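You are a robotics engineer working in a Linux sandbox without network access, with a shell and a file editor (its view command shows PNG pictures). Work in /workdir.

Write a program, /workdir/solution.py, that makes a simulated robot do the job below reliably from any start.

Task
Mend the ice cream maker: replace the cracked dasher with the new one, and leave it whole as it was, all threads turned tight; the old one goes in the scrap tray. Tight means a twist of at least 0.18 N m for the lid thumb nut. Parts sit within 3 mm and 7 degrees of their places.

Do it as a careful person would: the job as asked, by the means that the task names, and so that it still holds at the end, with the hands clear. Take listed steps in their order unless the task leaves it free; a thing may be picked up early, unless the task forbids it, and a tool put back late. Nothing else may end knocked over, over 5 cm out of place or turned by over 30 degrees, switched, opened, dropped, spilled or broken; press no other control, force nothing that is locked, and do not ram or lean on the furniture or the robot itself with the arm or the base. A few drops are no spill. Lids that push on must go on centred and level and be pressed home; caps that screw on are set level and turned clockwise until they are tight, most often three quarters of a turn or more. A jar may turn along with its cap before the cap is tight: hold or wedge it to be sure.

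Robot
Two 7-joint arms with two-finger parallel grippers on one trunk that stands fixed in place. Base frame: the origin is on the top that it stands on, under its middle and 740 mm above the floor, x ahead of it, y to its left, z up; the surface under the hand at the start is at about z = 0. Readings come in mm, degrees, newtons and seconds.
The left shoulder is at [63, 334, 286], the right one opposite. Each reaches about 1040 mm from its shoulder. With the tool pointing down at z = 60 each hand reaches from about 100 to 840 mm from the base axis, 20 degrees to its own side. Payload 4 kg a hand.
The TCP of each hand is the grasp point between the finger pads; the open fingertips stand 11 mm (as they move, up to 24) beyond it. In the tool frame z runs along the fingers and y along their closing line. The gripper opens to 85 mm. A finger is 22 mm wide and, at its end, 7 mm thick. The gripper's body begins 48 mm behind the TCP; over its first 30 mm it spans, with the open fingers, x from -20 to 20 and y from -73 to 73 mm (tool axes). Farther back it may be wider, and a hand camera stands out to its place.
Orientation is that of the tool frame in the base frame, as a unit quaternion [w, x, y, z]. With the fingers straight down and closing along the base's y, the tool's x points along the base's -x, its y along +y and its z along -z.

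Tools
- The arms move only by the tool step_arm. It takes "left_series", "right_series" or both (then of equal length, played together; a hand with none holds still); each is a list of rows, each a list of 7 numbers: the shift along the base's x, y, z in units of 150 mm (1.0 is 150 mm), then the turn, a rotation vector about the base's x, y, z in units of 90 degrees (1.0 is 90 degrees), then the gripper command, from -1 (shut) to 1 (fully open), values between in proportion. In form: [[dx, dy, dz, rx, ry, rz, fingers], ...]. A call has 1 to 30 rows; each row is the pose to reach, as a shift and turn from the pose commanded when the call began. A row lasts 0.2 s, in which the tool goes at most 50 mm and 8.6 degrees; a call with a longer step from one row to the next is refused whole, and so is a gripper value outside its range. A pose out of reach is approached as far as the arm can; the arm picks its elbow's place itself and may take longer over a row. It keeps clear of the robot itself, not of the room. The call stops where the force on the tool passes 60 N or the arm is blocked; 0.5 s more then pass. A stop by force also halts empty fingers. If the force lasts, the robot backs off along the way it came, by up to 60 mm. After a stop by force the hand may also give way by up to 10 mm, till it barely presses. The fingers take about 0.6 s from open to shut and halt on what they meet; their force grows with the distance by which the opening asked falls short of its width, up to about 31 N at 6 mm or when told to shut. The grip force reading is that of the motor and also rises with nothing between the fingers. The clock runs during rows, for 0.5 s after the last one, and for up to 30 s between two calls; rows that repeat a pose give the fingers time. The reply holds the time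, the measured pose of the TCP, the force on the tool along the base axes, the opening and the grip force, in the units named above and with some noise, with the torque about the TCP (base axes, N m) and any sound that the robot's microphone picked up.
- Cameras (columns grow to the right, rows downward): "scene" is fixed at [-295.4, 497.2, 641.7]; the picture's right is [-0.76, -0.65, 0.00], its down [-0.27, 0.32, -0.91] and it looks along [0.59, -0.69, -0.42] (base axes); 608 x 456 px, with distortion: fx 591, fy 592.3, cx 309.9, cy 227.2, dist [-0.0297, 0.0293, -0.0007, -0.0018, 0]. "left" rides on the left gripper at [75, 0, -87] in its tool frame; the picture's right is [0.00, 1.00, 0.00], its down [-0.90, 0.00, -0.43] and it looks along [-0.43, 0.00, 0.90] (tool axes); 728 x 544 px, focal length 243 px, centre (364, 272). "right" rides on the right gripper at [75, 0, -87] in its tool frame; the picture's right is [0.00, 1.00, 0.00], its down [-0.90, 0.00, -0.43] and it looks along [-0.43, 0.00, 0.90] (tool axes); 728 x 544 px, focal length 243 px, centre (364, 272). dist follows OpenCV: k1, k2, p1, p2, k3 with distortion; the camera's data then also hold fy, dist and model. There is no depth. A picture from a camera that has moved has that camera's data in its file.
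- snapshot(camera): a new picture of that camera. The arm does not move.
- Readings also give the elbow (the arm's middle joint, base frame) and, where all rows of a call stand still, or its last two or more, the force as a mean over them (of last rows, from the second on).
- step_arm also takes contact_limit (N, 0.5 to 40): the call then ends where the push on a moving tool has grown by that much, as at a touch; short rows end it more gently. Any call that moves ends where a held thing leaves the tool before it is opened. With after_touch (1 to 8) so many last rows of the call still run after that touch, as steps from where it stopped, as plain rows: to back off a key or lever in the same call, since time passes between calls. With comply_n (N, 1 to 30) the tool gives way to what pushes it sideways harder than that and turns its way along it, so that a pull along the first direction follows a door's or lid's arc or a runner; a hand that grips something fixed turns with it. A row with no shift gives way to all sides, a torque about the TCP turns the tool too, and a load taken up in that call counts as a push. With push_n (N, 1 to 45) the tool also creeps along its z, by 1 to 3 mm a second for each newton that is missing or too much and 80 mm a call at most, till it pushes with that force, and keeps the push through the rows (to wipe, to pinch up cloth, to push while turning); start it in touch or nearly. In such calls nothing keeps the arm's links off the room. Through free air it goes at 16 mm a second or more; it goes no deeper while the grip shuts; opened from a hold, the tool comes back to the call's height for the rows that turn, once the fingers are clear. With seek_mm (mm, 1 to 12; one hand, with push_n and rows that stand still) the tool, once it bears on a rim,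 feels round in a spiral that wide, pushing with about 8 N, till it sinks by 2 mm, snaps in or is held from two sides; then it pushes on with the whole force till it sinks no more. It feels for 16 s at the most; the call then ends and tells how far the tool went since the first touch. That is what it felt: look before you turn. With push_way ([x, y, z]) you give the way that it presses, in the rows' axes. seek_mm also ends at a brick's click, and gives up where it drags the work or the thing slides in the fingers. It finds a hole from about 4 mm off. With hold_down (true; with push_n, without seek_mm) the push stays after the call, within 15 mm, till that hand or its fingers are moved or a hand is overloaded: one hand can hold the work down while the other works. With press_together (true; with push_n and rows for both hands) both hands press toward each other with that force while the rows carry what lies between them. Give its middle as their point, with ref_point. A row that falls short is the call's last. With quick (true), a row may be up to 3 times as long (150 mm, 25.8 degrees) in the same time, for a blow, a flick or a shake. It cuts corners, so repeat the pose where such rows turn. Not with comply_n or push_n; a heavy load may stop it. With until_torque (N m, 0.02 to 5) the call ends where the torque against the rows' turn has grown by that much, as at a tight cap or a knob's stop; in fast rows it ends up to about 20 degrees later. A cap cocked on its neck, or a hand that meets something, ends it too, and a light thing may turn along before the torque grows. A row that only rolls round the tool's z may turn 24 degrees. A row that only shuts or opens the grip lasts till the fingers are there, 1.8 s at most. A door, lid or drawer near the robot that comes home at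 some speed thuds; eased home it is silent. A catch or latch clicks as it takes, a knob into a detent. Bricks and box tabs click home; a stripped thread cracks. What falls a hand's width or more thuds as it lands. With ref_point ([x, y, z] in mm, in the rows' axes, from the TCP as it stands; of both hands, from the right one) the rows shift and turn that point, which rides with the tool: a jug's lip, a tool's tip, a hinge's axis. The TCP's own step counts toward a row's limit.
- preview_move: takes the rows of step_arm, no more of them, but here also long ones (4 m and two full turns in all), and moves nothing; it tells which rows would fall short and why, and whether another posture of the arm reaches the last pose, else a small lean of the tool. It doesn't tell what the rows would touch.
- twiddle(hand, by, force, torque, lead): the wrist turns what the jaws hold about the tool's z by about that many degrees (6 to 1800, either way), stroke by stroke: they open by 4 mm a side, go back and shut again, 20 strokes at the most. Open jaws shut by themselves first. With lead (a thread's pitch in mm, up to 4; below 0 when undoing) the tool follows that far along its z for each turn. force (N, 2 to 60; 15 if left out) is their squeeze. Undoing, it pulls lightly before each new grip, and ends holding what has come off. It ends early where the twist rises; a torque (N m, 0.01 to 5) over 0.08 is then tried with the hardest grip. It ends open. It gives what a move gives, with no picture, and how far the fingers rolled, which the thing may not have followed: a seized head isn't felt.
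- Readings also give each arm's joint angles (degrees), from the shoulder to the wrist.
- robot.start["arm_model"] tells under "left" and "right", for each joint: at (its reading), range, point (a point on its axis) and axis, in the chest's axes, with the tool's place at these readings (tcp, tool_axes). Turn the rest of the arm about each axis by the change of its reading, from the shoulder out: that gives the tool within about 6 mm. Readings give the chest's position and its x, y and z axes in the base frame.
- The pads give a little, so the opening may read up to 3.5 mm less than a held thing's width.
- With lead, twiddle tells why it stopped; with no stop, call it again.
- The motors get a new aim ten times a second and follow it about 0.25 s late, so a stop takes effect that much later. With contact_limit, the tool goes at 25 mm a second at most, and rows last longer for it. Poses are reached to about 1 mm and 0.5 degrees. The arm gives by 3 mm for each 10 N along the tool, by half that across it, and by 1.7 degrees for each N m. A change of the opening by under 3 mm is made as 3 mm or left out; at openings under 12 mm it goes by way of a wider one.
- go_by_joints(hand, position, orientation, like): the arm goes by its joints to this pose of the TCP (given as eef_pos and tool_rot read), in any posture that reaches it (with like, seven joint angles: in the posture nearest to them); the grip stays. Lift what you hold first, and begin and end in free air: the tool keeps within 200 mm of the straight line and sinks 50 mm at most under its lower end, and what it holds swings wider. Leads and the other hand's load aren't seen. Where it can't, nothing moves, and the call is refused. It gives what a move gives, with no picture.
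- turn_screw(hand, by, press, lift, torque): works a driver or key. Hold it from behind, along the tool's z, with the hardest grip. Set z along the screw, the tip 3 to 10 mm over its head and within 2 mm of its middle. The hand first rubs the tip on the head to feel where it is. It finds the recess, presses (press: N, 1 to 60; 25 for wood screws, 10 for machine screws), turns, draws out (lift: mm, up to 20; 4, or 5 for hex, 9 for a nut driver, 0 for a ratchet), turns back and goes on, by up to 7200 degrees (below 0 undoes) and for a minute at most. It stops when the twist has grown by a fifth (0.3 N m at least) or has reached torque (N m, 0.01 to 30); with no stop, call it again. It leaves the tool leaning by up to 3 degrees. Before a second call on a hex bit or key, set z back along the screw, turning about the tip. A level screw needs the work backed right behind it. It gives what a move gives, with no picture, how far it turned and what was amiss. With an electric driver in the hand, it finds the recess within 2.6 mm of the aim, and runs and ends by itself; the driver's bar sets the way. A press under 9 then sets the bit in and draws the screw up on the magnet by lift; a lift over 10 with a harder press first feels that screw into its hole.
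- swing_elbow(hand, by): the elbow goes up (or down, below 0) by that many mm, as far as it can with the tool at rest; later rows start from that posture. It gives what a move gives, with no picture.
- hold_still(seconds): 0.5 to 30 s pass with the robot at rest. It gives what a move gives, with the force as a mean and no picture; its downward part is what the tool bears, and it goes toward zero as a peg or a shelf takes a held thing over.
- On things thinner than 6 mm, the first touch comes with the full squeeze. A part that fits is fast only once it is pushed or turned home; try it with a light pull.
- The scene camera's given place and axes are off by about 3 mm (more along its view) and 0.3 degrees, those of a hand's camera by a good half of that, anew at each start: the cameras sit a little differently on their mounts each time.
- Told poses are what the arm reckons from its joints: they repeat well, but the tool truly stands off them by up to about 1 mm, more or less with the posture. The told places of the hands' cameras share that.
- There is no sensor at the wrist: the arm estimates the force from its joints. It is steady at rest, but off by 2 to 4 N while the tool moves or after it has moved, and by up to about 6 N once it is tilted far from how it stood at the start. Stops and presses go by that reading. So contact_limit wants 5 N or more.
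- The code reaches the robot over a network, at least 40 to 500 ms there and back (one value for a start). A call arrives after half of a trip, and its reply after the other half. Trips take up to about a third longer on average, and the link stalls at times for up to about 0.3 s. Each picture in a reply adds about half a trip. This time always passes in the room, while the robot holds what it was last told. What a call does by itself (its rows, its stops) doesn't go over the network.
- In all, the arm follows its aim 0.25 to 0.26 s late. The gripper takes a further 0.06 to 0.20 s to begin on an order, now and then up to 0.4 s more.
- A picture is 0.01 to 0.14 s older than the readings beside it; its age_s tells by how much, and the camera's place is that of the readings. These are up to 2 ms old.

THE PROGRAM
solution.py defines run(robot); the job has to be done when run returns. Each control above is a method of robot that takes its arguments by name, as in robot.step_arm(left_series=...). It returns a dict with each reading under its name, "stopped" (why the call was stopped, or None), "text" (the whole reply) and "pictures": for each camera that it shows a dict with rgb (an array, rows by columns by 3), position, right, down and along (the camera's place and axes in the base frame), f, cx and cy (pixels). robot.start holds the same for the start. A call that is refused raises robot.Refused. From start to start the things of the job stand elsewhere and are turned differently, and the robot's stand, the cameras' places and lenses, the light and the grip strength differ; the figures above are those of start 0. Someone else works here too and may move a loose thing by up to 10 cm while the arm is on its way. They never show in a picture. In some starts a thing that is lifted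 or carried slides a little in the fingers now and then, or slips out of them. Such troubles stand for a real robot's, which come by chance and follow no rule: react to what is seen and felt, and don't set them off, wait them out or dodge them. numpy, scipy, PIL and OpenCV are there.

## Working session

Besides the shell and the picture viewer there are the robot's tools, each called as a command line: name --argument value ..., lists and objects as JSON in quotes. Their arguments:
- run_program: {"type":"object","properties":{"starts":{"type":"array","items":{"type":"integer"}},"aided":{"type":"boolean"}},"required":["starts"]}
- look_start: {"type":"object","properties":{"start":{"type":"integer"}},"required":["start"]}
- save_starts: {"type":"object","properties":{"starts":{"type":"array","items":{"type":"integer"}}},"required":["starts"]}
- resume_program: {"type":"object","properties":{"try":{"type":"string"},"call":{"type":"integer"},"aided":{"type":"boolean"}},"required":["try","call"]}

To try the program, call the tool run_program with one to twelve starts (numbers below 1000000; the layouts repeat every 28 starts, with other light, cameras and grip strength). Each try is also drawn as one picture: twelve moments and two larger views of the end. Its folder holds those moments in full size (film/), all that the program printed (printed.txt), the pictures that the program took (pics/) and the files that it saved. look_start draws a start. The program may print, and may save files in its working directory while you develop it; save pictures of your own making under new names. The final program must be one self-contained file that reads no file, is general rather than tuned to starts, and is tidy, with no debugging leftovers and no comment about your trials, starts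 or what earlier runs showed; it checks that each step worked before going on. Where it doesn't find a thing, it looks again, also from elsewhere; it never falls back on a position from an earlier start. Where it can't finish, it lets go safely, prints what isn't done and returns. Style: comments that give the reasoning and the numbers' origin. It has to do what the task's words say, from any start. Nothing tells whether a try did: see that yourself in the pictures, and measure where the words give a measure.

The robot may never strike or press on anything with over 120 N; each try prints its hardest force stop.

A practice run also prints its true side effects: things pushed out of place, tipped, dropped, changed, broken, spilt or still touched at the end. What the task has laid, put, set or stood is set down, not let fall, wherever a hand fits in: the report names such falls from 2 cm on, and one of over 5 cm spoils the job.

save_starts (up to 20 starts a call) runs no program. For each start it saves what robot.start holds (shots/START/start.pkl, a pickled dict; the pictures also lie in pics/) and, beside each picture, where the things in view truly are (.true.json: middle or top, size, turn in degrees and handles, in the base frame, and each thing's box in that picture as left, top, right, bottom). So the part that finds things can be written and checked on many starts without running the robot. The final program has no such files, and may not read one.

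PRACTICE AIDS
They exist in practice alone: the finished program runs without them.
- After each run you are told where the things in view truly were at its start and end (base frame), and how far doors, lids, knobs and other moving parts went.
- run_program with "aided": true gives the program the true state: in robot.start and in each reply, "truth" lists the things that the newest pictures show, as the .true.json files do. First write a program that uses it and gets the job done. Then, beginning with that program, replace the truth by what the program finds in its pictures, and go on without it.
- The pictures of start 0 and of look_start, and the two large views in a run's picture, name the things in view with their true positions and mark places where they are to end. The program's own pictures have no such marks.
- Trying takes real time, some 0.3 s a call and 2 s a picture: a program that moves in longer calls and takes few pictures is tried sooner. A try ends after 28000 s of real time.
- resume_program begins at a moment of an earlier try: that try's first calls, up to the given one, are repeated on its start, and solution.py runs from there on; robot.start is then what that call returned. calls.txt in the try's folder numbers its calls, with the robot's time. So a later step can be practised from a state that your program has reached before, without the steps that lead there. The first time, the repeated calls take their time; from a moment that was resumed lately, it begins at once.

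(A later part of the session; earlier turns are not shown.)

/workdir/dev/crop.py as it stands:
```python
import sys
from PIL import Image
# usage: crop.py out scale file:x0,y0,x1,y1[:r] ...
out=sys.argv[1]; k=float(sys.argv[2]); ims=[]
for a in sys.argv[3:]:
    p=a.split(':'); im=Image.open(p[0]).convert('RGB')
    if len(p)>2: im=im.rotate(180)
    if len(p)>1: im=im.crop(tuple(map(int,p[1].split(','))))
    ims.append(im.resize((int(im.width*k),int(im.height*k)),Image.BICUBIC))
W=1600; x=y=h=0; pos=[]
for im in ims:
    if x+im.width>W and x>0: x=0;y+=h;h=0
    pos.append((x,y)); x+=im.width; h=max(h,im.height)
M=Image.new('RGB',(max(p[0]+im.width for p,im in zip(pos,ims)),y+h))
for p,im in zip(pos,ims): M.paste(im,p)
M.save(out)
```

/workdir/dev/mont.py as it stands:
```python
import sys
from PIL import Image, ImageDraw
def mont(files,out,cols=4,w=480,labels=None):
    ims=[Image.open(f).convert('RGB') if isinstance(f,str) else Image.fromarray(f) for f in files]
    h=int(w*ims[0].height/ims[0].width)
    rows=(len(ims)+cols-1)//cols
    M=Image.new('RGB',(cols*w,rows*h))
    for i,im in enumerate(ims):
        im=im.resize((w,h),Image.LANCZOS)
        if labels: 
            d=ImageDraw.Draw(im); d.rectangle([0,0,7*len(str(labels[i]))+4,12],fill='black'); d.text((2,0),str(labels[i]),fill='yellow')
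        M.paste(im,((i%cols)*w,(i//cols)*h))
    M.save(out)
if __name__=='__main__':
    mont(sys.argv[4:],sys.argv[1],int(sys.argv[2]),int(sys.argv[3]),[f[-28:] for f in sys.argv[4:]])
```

resume_program --try "009_start19" --call 149 --aided true

```text
start 19: the program ran to its end; ended at 351 s after 21 calls; force stops 0; side effects: ic nut0 is still touched; picture: runs/010_start19/film.png
truly, at the start (base frame, mm): ice cream tub middle [317.0, -168.0, 68.0], turned -61.0 degrees; new dasher middle [285.0, -412.0, 82.0], turned -65.0 degrees; ice cream lid middle [317.0, -168.0, 134.0], turned -61.0 degrees; ice cream crank middle [328.0, -187.0, 176.0], turned -61.0 degrees; lid thumb nut middle [274.0, -91.0, 132.0], turned -61.0 degrees; lid thumb nut middle [360.0, -244.0, 132.0], turned -61.0 degrees; cracked dasher middle [317.0, -168.0, 94.0], turned -61.0 degrees; scrap top [313.0, 196.0, 4.0], turned -112.0 degrees; scrap tray middle [313.0, 196.0, 15.0], turned -112.0 degrees; dasher holder middle [285.0, -412.0, 11.0], turned -65.0 degrees; ice cream leaflet middle [646.0, -158.0, 133.0], turned -84.0 degrees
truly, at the end (base frame, mm): ice cream tub middle [317.0, -167.0, 68.0], turned -61.0 degrees; new dasher middle [285.0, -412.0, 82.0], turned -65.0 degrees; ice cream lid middle [317.0, -167.0, 134.0], turned -61.0 degrees; ice cream crank middle [452.0, -340.0, 23.0], turned -61.0 degrees; lid thumb nut middle [274.0, -90.0, 131.0], turned -61.0 degrees; lid thumb nut middle [451.0, -230.0, 11.0], turned 17.0 degrees; cracked dasher middle [317.0, -167.0, 94.0], turned -61.0 degrees; scrap top [313.0, 196.0, 4.0], turned -112.0 degrees; scrap tray middle [313.0, 196.0, 15.0], turned -112.0 degrees; dasher holder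 middle [285.0, -412.0, 11.0], turned -65.0 degrees; ice cream leaflet middle [646.0, -158.0, 133.0], turned -84.0 degrees
.05  0.39] gap 27.2 gf 33.1 q [ 27  18 -26 122  12  43  20]  []
turn 2 right t=335.9 p [273.8 -89.2 149.1] cp [273.7 -89.4 149.1] e [   0.    -0.2 -102.2] f [ 0.9  1.1 -0.3] tq [-0.17  0.29  0.5 ] gap 27.2 gf 32.9 q [ 27  18 -26 122  11  43  18]  []
turn hold right t=337.4 p [273.8 -89.2 149.1] cp [273.7 -89.4 149.1] e [   0.    -0.2 -102.5] f [ 1.1  1.1 -1.1] tq [-0.02  0.31  0.18] gap 27.2 gf 32.5 q [ 27  18 -26 122  11  43  17]  []
turn 3 right t=338.6 p [273.9 -89.1 149.1] cp [273.7 -89.4 149.1] e [  -0.1   -0.1 -105.3] f [ 1.6  1.2 -1.1] tq [-0.12  0.02  0.14] gap 27.2 gf 33.0 q [ 28  17 -25 122  11  43  15]  []
turn hold right t=340.1 p [273.9 -89.2 149.1] cp [273.7 -89.4 149.1] e [  -0.1   -0.1 -105.5] f [ 1.3  0.7 -0.6] tq [ 0.02  0.03 -0.01] gap 27.2 gf 32.3 q [ 28  17 -25 122  11  43  14]  []
turn 4 right t=341.3 p [274.  -89.1 149. ] cp [273.7 -89.4 149.1] e [   0.    -0.2 -108.2] f [-0.1  1.4 -0.5] tq [-0.2  -0.18  0.55] gap 27.2 gf 32.8 q [ 28  17 -24 122  10  43  12]  []
turn hold right t=342.9 p [274.  -89.1 149. ] cp [273.7 -89.4 149.1] e [   0.    -0.2 -108.6] f [ 0.5  1.4 -1.1] tq [-0.25 -0.21  0.12] gap 27.2 gf 33.3 q [ 28  17 -24 122  10  43  12]  []
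turn 5 right t=344.0 p [274.1 -89.  149. ] cp [273.7 -89.4 149.1] e [  -0.1   -0.1 -111.1] f [ 0.   1.2 -0.9] tq [ 0.04 -0.08  0.31] gap 27.5 gf 32.9 q [ 29  17 -24 122  10  43  10]  []
turn hold right t=345.6 p [274.1 -89.  149. ] cp [273.7 -89.4 149.1] e [  -0.1   -0.1 -111.3] f [ 0.1  1.  -0.7] tq [ 0.14 -0.01  0.06] gap 27.5 gf 32.8 q [ 29  17 -24 122  10  43  10]  []
turn 6 right t=346.7 p [274.1 -89.  149. ] cp [273.7 -89.4 149.1] e [   0.     0.  -114.1] f [ 1.8  2.2 -0.4] tq [ 0.04 -0.19  0.43] gap 27.5 gf 32.6 q [ 29  17 -23 122  10  43   7]  []
turn hold right t=348.3 p [274.1 -89.  149. ] cp [273.7 -89.4 149.1] e [   0.     0.  -114.5] f [ 2.1  2.1 -0.6] tq [0.18 0.01 0.15] gap 27.5 gf 32.9 q [ 29  17 -23 122  10  43   7]  []
turn 7 right t=349.4 p [273.9 -89.6 148.9] cp [273.7 -89.4 149.1] e [  -0.1    0.1 -117.2] f [ 1.1 -0.1 -0.6] tq [ 0.37 -0.1   0.1 ] gap 27.5 gf 33.1 q [ 30  17 -22 122   9  42   5]  []
turn hold right t=351.0 p [273.9 -89.6 148.9] cp [273.7 -89.4 149.1] e [  -0.1    0.1 -117.3] f [ 0.2 -0.2 -0.3] tq [ 0.24 -0.07  0.24] gap 27.5 gf 32.9 q [ 30  17 -22 122   9  43   5]  []
    T lid thumb nut [274.0, -90.0, 131.0] -61.0 0 [121.0, 142.0]
    T lid thumb nut [451.0, -230.0, 11.0] 17.0 0 [0.0, 21.0]
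    T ice cream tub [317.0, -167.0, 68.0] -61.0 0 [0.0, 135.0]
```

```bash
cd /workdir; d=$(ls -d runs/* | tail -1); echo $d; grep -E "^(down|turn| )" $d/printed.txt | grep -v "451.0" | sed -E 's/cp \[[^]]*\]//; s/ +/ /g; s/gf[^]]*\]//; s/right t=//' | cut -c1-400 | head -8
```

```text
runs/010_start19
turn tw 326.5 p [273.7 -89.4 149.1] e [ 0.1 -0.1 -93.8] f [ 0. 1.2 -0.9] tq [-0.16 0.01 -0.02] gap 40.8  STOP ['fingers rolled: 92.0', 'strokes: 3', 'stopped: the twist at the wrist rose to the torque asked for']
 T lid thumb nut [274.0, -90.0, 131.0] -49.0 0 [121.0, 142.0]
 T ice cream tub [317.0, -167.0, 68.0] -61.0 0 [0.0, 135.0]
turn hold 329.3 p [273.6 -89.4 149.1] e [ 0.1 -0.1 -93.8] f [-0.2 0.6 0.6] tq [-0.08 0.04 -0.13] gap 26.8  []
turn 0 330.5 p [273.7 -89.4 149.1] e [ 0.1 -0.1 -96.3] f [ 0.8 0.6 -0.6] tq [-0.08 0.12 0.3 ] gap 27.2  []
turn hold 332.0 p [273.7 -89.4 149.1] e [ 0.1 -0.1 -96.6] f [0.9 0.2 0.7] tq [-0.11 0.23 0.06] gap 27.2  []
turn 1 333.2 p [273.8 -89.3 149.1] e [ 0. -0.2 -99.1] f [ 0.7 1.4 -1. ] tq [-0.13 -0.03 0.48] gap 27.2  []
turn hold 334.7 p [273.8 -89.3 149.1] e [ 0. -0.2 -99.4] f [ 0.8 1.5 -0.8] tq [-0.11 0.05 0.39] gap 27.2  []
```

```bash
cd /workdir; python3 dev/mont.py dev/m1.png 5 380 $(for s in 1 2 3 4 5 6 7 8 9 10 11 13 14 15 20 21 23 25 26 27; do echo shots/$s/pics/000_right.png; done); python3 dev/crop.py dev/m2.png 4 shots/1/pics/000_left.png:170,290,560,460 runs/003_start0/pics/034_right.png:170,290,560,460
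```

```text
(no output)
```

View /workdir/dev/m1.png

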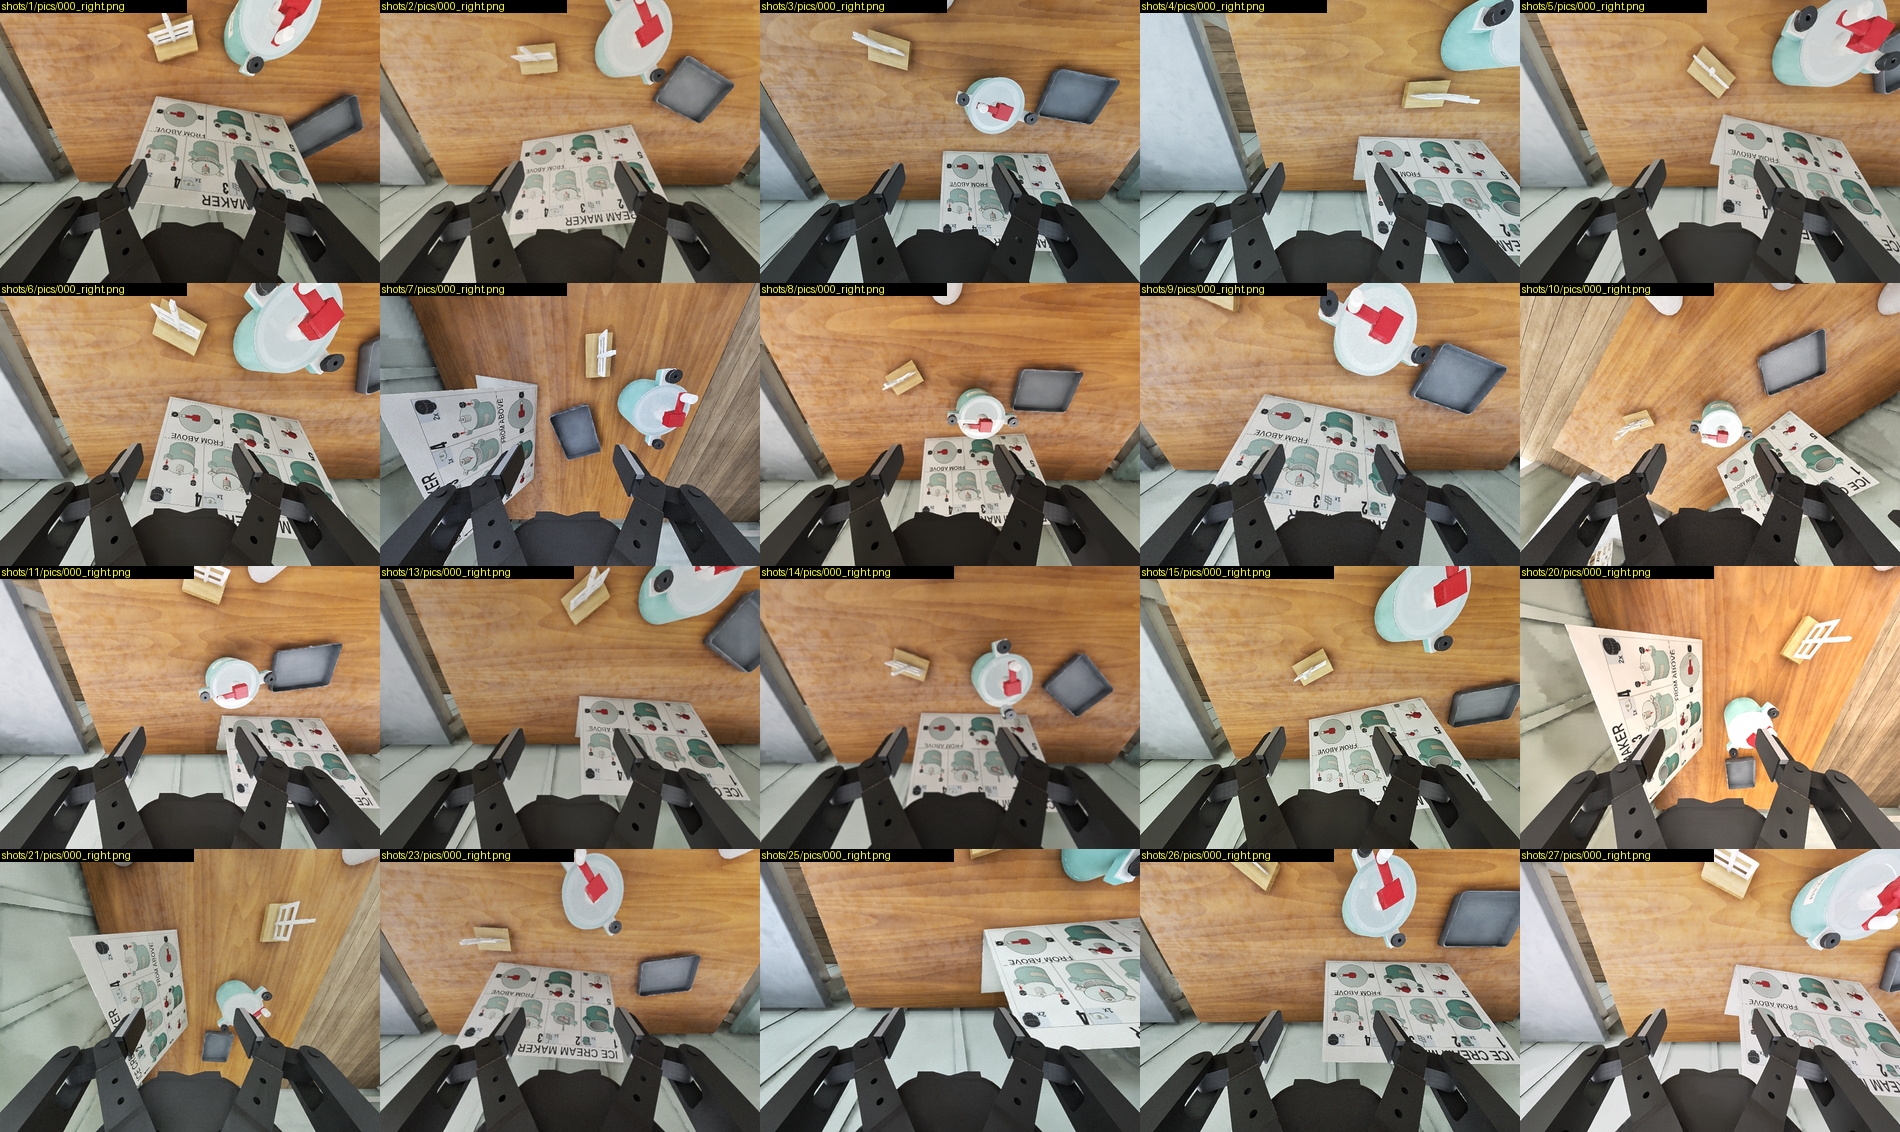

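View /workdir/dev/m2.png

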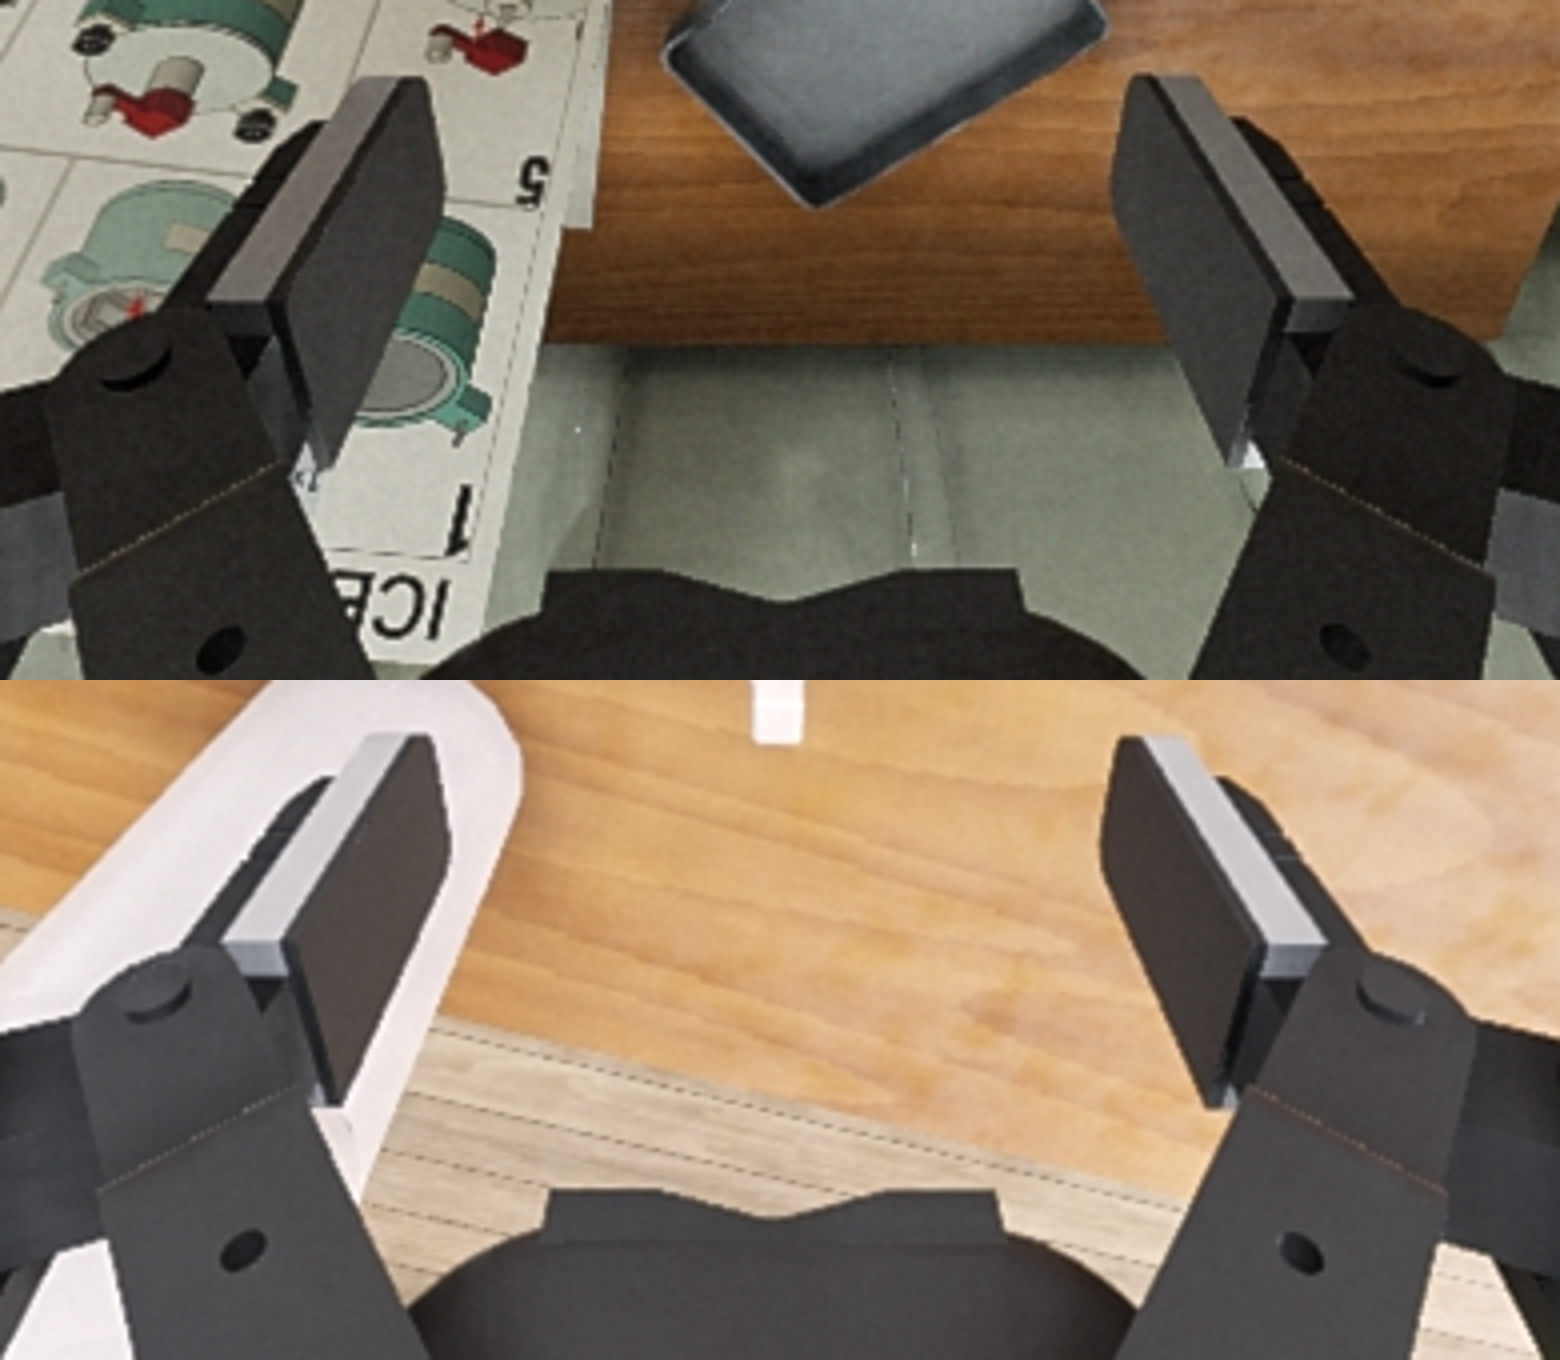

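```bash
cd /workdir; cat > dev/cal.py <<'E'
import numpy as np, cv2, json, glob, pickle
from scipy.spatial.transform import Rotation as Rot
from scipy.ndimage import map_coordinates, gaussian_filter1d
from scipy.optimize import least_squares
np.set_printoptions(suppress=True,precision=2,linewidth=200)
ps=[];Rs=[]
for s in range(28):
    d=pickle.load(open(f'shots/{s}/start.pkl','rb'))
    for h in('left','right'):
        q=d[h+'_tool_rot']; R=Rot.from_quat([*q[1:],q[0]]).as_matrix(); c=d['pictures'][h]
        ps.append(R.T@(c['position']-d[h+'_eef_pos'])); Rs.append(R.T@np.stack([c['right'],c['down'],c['along']],1))
CP=np.mean(ps,0); CR=Rot.from_matrix(np.mean(Rs,0)).as_matrix()
def proj(P,m):
    R=Rot.from_rotvec(m[3:],degrees=True).as_matrix()@CR; c=(P-CP-m[:3])@R
    return c[:,:2]/c[:,2:]*242.7+[363.5,271.5]
segs=[]
for s in(1,-1):
    segs+=[([8,s*42.5,11],[-8,s*42.5,11]),([-11,s*42.5,8],[-11,s*42.5,-23]),([-17,s*7,-48],[-17,s*16,-48]),([-17,s*6,-48],[-17,s*1,-49.5]),([17.5,s*33,-37],[17.5,s*19,-54])]
def edges(g,m,segs,r):
    out=[]
    for k,(a,b) in enumerate(segs):
        P=np.linspace(a,b,10); u=proj(P,m); t=u[-1]-u[0]; n=np.array([t[1],-t[0]])/np.hypot(*t)
        if n@(np.array([364,300])-u.mean(0))<0: n=-n
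        s=np.arange(-r,r+.01,.25); X=u[:,None]+s[None,:,None]*n
        pr=map_coordinates(g,[X[...,1],X[...,0]],order=1); d=gaussian_filter1d(pr,3,order=1,axis=1)
        j=d[:,1:-1].argmax(1)+1; i=np.arange(10); den=d[i,j-1]-2*d[i,j]+d[i,j+1]
        o=s[j]+.125*(d[i,j-1]-d[i,j+1])/np.minimum(den,-1e-6)
        out.append((P,u+o[:,None]*n,np.tile(n,(10,1))))
    return [np.concatenate(x) for x in zip(*out)]
def calib(rgb,segs,rot=0.1):
    g=rgb[...,0].astype(np.float32); m=np.zeros(6)
    for r in(16,8,5):
        P,U,N=edges(g,m,segs,r)
        f=lambda m:np.r_[((proj(P,m)-U)*N).sum(1)/.5,m[3:]/rot,m[:3]/5]
        m=least_squares(f,m,loss='soft_l1').x
    return m,np.median(((U-proj(P,m))*N).sum(1).reshape(-1,10),1),np.median(((U-proj(P,m*0))*N).sum(1).reshape(-1,10),1)
if __name__=='__main__':
    print(CP,np.std(ps,0),CR.round(4).tolist())
    ims=[cv2.imread(f)[...,::-1] for f in sorted(glob.glob('shots/*/pics/000_left.png')+glob.glob('shots/*/pics/000_right.png'))]
    mean=np.median(ims,0).astype(np.uint8); big=cv2.resize(mean,None,fx=3,fy=3)
    for a,b in segs:
        u=((proj(np.array([a,b],float),np.zeros(6))+.5)*3).astype(int); cv2.line(big,tuple(u[0]),tuple(u[1]),(255,0,0),1)
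    cv2.imwrite('dev/m1.png',big[850:,300:1900,::-1])
E
python3 dev/cal.py
```

```text
[ 74.53   0.08 -87.17] [0.69 0.15 0.16] [[0.0004, -0.9027, -0.4303], [1.0, 0.0002, 0.0004], [-0.0003, -0.4303, 0.9027]]
```

View /workdir/dev/m1.png

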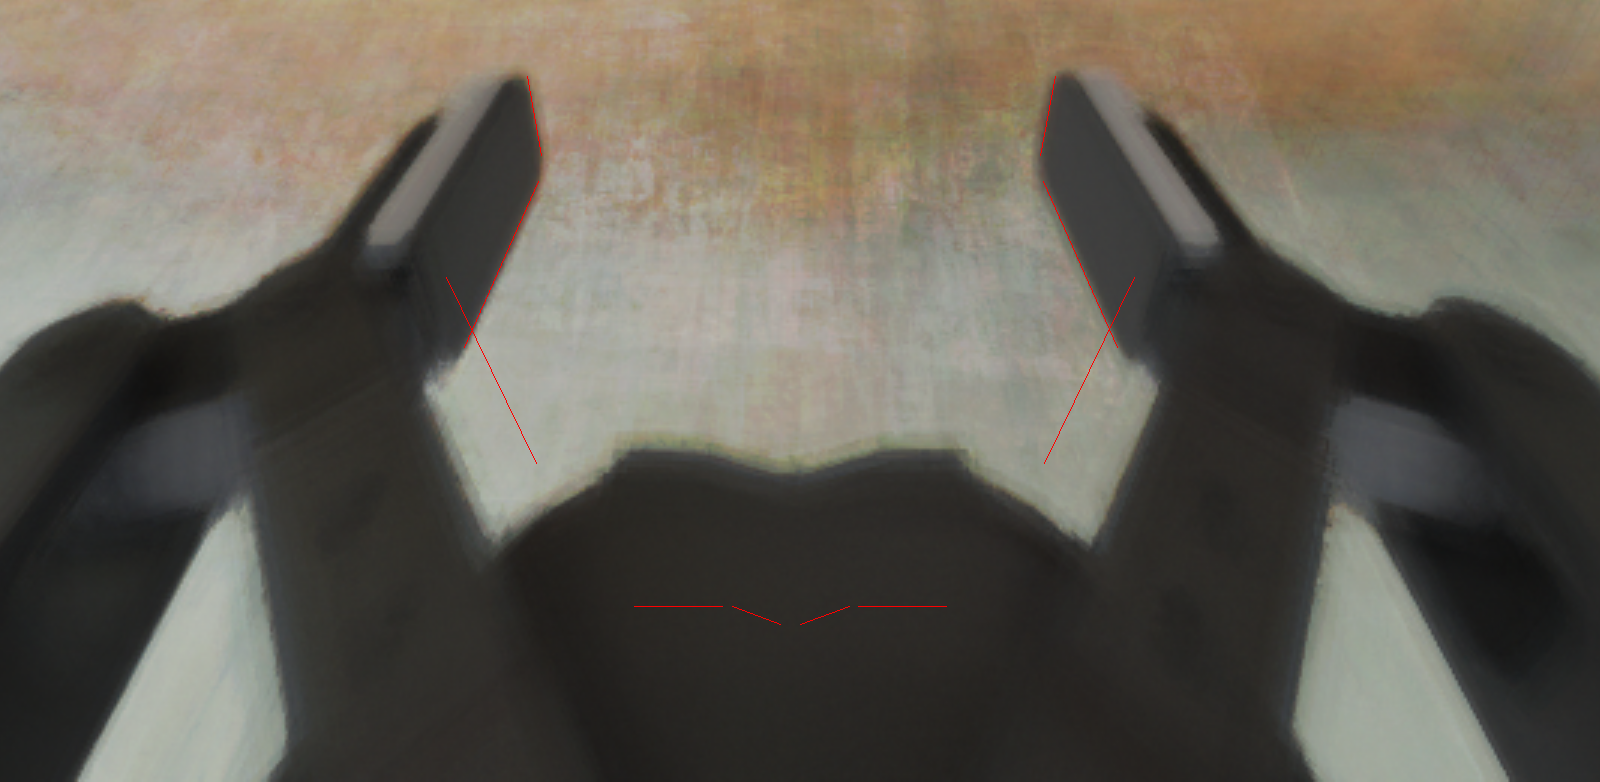

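```bash
cd /workdir; cat > dev/cal2.py <<'E'
import sys; sys.path.insert(0,'dev')
from cal import *
import cal
print(np.array(ps)[:12,0], np.array(ps)[0::2].mean(0),np.array(ps)[1::2].mean(0))
print(Rot.from_matrix(np.mean(Rs[0::2],0)@CR.T).as_rotvec(degrees=True))
def bp(u,v,ax,val):
    u=(u+300)/3-.5; v=(v+850)/3-.5
    d=CR@[(u-363.5)/242.7,(v-271.5)/242.7,1]; return CP+d*(val-CP[ax])/d[ax]
print(bp(885,450,2,-48),bp(950,450,2,-48),bp(1150,410,0,19.5),bp(1105,520,0,19.5))
a,b,c,d=bp(890,450,2,-48),bp(945,450,2,-48),bp(1150,410,0,19.5),bp(1105,520,0,19.5)
half=[([8,42.5,11],[-8,42.5,11]),([-11,42.5,8],[-11,42.5,-23]),(a,b),(c,d)]
segs=[(np.array(p)*[1,s,1],np.array(q)*[1,s,1]) for s in(1,-1) for p,q in half]
for h in ('left','right'):
    o=[calib(cv2.imread(f'shots/{s}/pics/000_{h}.png')[...,::-1],segs) for s in range(28)]
    M=np.array([x[0] for x in o]); print(h,'mean',M.mean(0),'std',M.std(0),'max',abs(M).max(0)); print(' res',np.median([x[1] for x in o],0),np.std([x[1] for x in o],0))
def sfm(files):
    sift=cv2.SIFT_create(3000,contrastThreshold=0.008); V=[]
    for f in files:
        im=cv2.imread(f); j=json.load(open(f[:-3]+'json')); mask=np.zeros(im.shape[:2],np.uint8); mask[:300]=255; mask[:370,:230]=255;mask[:370,500:]=255;mask[:410,300:430]=255
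        R=Rot.from_matrix(np.stack([j['right'],j['down'],j['along']],1)).as_matrix(); p=np.array(j['position'])
        X,Y=np.meshgrid(np.arange(50,650.),np.arange(-550,200.)); c=(np.dstack([X,Y,0*X])-p)@R; u=(c[...,:2]/np.maximum(c[...,2:],1)*242.7+[363.5,271.5]).astype(np.float32)
        o=cv2.remap(im,u,None,cv2.INTER_CUBIC); mk=cv2.erode(cv2.remap(mask,u,None,cv2.INTER_NEAREST)&(((o[...,2].astype(int)-o[...,0])>30)*255).astype(np.uint8),np.ones((15,15)))
        k,dsc=sift.detectAndCompute(o,mk); P=np.array([[x.pt[0]+50,x.pt[1]-550,0] for x in k]); V.append((p,R,P,dsc))
    A=[]
    for i in range(len(V)):
        for j in range(i):
            for m in cv2.BFMatcher(crossCheck=True).match(V[i][3],V[j][3]):
                a,b=V[i][2][m.queryIdx],V[j][2][m.trainIdx]
                if np.linalg.norm(a-b)<14: A.append((i,j,*((a-V[i][0])@V[i][1]),*((b-V[j][0])@V[j][1])))
    A=np.array(A); Ps=np.array([v[0] for v in V]); Rc=np.array([v[1] for v in V])
    def hit(i,d,m):
        T=Rc[i]@CR.T; p=Ps[i]+T@m[:3]; d=np.einsum('nij,nj->ni',T@Rot.from_rotvec(m[3:6],degrees=True).as_matrix()@CR,d*[1,1,1+m[7]/100])
        return (p+d*((m[6]-p[:,2])/d[:,2])[:,None])[:,:2]
    f=lambda m:(hit(A[:,0].astype(int),A[:,2:5],m)-hit(A[:,1].astype(int),A[:,5:],m)).ravel()
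    r=least_squares(f,np.zeros(8),loss='cauchy',f_scale=.7); print('sfm',len(A),r.x,np.median(abs(r.fun)))
F=[f'runs/003_start0/pics/{i:03d}_right.png' for i in (6,10,17,19,21,24,27,29,34,36,42,44)]
for f in F[2:8]: print(calib(cv2.imread(f)[...,::-1],segs)[0])
sfm(F)
E
python3 dev/cal2.py
```

```text
[75.4  73.93 75.3  73.93 75.3  73.53 75.1  73.8  75.23 73.93 75.1  73.63] [ 75.21   0.08 -87.14] [ 73.86   0.08 -87.2 ]
[-0.   -0.01  0.  ]
[  9.09   8.23 -48.  ] [  9.09  13.9  -48.  ] [ 19.5   27.71 -51.24] [ 19.5   21.29 -58.83]
left mean [ 0.07 -0.33  0.07  0.01  0.08  0.06] std [1.18 0.76 1.72 0.15 0.07 0.24] max [2.68 2.08 3.12 0.61 0.21 1.19]
 res [-0.32 -0.02 -0.01  0.04 -0.34  0.01  0.02  0.04] [0.38 0.46 0.12 0.5  0.17 0.49 0.33 0.13]
right mean [-0.3   0.25  0.26 -0.04  0.07 -0.01] std [1.24 0.79 1.7  0.08 0.07 0.1 ] max [3.32 2.02 4.21 0.22 0.32 0.29]
 res [-0.35 -0.07 -0.02  0.05 -0.33 -0.05 -0.02  0.07] [0.15 0.17 0.1  0.1  0.15 0.15 0.11 0.1 ]
[-0.45  0.07 -4.14  0.08  0.13 -0.07]
[-0.35  0.15 -4.19  0.11  0.12 -0.06]
[-0.48  0.02 -4.21  0.05  0.14 -0.05]
[-0.52  0.05 -4.21  0.04  0.15 -0.04]
[-0.41  0.11 -4.14  0.09  0.09 -0.02]
[-0.47  0.08 -4.15  0.09  0.12 -0.04]
sfm 9666 [ 1.01  0.03 -3.21  0.09 -0.03 -0.09 -1.04 -0.18] 0.40910994908705334
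```

```bash
cd /workdir; cat > dev/cal3.py <<'E'
import sys; sys.path.insert(0,'dev')
from cal import *
import re
for run in ('003_start0','007_start19'):
    rows=[]
    for l in open(f'runs/{run}/printed.txt'):
        if ' right t=' in l:
            g=lambda k: np.array(re.search(' '+k+r' \[([^\]]*)\]',l).group(1).split(),float)
            rows.append(np.r_[g('p'),g('e')])
    rows=np.array(rows)
    for f in sorted(glob.glob(f'runs/{run}/pics/*_right.json'))[-12:]:
        j=json.load(open(f)); T=np.stack([j['right'],j['down'],j['along']],1)@CR.T; p=np.array(j['position'])
        yaw=np.degrees(np.arctan2(-T[1,0],-T[0,0]))
        k=(np.linalg.norm(rows[:,:3]-(p-T@CP),axis=1)+abs(rows[:,5]-yaw)).argmin()
        print(f[-14:],round(yaw),T.T@(p-rows[k,:3]))
E
python3 dev/cal3.py
```

```text
010_right.json -5 [ 73.65   0.12 -87.23]
013_right.json -5 [ 73.75   0.04 -87.24]
017_right.json -35 [ 74.18  -0.15 -86.92]
019_right.json -35 [ 74.1   -0.1  -87.42]
021_right.json 55 [ 74.16   0.03 -87.01]
024_right.json 55 [ 74.11   0.31 -87.09]
027_right.json -125 [ 73.75   0.09 -87.02]
029_right.json -125 [ 73.88   0.12 -87.44]
034_right.json -161 [ 73.88   0.3  -87.06]
036_right.json -161 [ 73.79   0.07 -86.74]
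042_right.json -71 [ 73.71  -0.16 -87.66]
044_right.json -71 [ 73.45  -0.04 -87.44]
132_right.json -175 [ 73.75   0.1  -86.99]
142_right.json -151 [ 74.03   0.37 -87.02]
145_right.json -151 [ 73.82   0.24 -86.87]
152_right.json -151 [ 74.23   0.01 -87.03]
157_right.json -150 [ 74.14  -0.04 -87.09]
160_right.json -150 [ 74.08  -0.17 -87.01]
164_right.json -150 [ 74.04   0.03 -87.15]
166_right.json -150 [ 74.06  -0.22 -87.36]
168_right.json -150 [ 74.07  -0.13 -87.36]
171_right.json -150 [ 73.99  -0.24 -86.95]
```

```bash
cd /workdir; cat > dev/geo.py <<'E'
import sys; sys.path.insert(0,'dev')
from cal import *
from mont import mont
half=[([8,42.5,11],[-8,42.5,11]),([-11,42.5,8],[-11,42.5,-23]),([9.09,8.6,-48],[9.09,13.5,-48]),([19.5,27.71,-51.24],[19.5,21.29,-58.83])]
segs=[(np.array(p)*[1,s,1],np.array(q)*[1,s,1]) for s in(1,-1) for p,q in half]
def rz(a): return Rot.from_euler('z', a, degrees=True).as_matrix()
class V:
    def __init__(s,f,m,c,yaw):
        s.im=cv2.imread(f)[...,::-1]; j=json.load(open(f[:-3]+'json'))
        T=Rot.from_matrix(np.stack([j['right'],j['down'],j['along']],1)).as_matrix()@CR.T
        p=np.array(j['position'])+T@(m[:3]+[.67,0,0]); R=T@Rot.from_rotvec(m[3:],degrees=True).as_matrix()@CR
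        s.p=rz(-yaw)@(p-c); s.R=rz(-yaw)@R
    def proj(s,P):
        c=(P-s.p)@s.R; return c[...,:2]/c[...,2:]*242.7+[363.5,271.5]
    def rect(s,plane,val,ur,vr,k=6,step=10):
        U,W=np.meshgrid(np.arange(ur[0],ur[1],1/k),np.arange(vr[1],vr[0],-1/k))
        P={'z':np.dstack([U,W,0*U+val]),'y':np.dstack([U,0*U+val,W]),'x':np.dstack([0*U+val,U,W])}[plane]
        o=cv2.remap(np.ascontiguousarray(s.im),s.proj(P).astype(np.float32),None,cv2.INTER_CUBIC)
        g=o.copy()
        for u in range(-(-ur[0]//step)*step,ur[1],step):
            x=int((u-ur[0])*k); cv2.line(g,(x,0),(x,9999),(0,0,255),1); cv2.putText(o,str(u),(x+2,10),0,.35,(0,0,255));cv2.putText(g,str(u),(x+2,10),0,.35,(0,0,255))
        for v in range(-(-vr[0]//step)*step,vr[1],step):
            y=int((vr[1]-v)*k); cv2.line(g,(0,y),(9999,y),(0,0,255),1); cv2.putText(o,str(v),(0,y-2),0,.35,(0,0,255));cv2.putText(g,str(v),(0,y-2),0,.35,(0,0,255))
        return cv2.addWeighted(o,.7,g,.3,0)
def paste(ims,out,W=1700):
    from PIL import Image
    x=y=h=0; pos=[]
    for im in ims:
        if x+im.shape[1]>W and x>0: x=0;y+=h;h=0
        pos.append((x,y)); x+=im.shape[1]+4; h=max(h,im.shape[0]+4)
    M=Image.new('RGB',(max(p[0]+im.shape[1] for p,im in zip(pos,ims)),y+h))
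    for p,im in zip(pos,ims): M.paste(Image.fromarray(im),p)
    M.save(out)
if __name__=='__main__':
    P='runs/007_start19/pics/%03d_right.png'; P4='runs/004_start19/pics/%03d_right.png'
    m=calib(cv2.imread(P%160)[...,::-1],segs)[0]; print(m)
    c=np.array([316.8,-167.4,0]); y=-60.6
    a=V(P%164,m,c,y); b=V(P%142,m,c,y); d=V(P%166,m,c,y)
    k=V(P%142,m,np.array([440.7,-320.3,0]),-60.8)
    k2=V(P4%22,m,np.array([440.7,-320.3,0]),-60.8)
    n=V(P%157,m,np.array([450.6,-140.6,0]),17)
    paste([a.rect('z',115,(-110,110),(-40,75),4),b.rect('z',121,(60,110),(-25,75),4),b.rect('z',153,(-25,25),(-30,25),8,5),d.rect('y',0,(-60,105),(10,175),4),
      k.rect('y',7,(-25,70),(-5,55),6,5),k.rect('y',16,(-25,30),(-5,55),6,5),k2.rect('z',24,(-25,80),(-22,22),6,5),n.rect('y',0,(-20,20),(-15,35),8,5),d.rect('y',18,(60,110),(80,125),8,5)],'dev/m1.png')
E
python3 dev/geo.py
```

```text
[-2.29  0.6   0.49 -0.02  0.08 -0.01]
```

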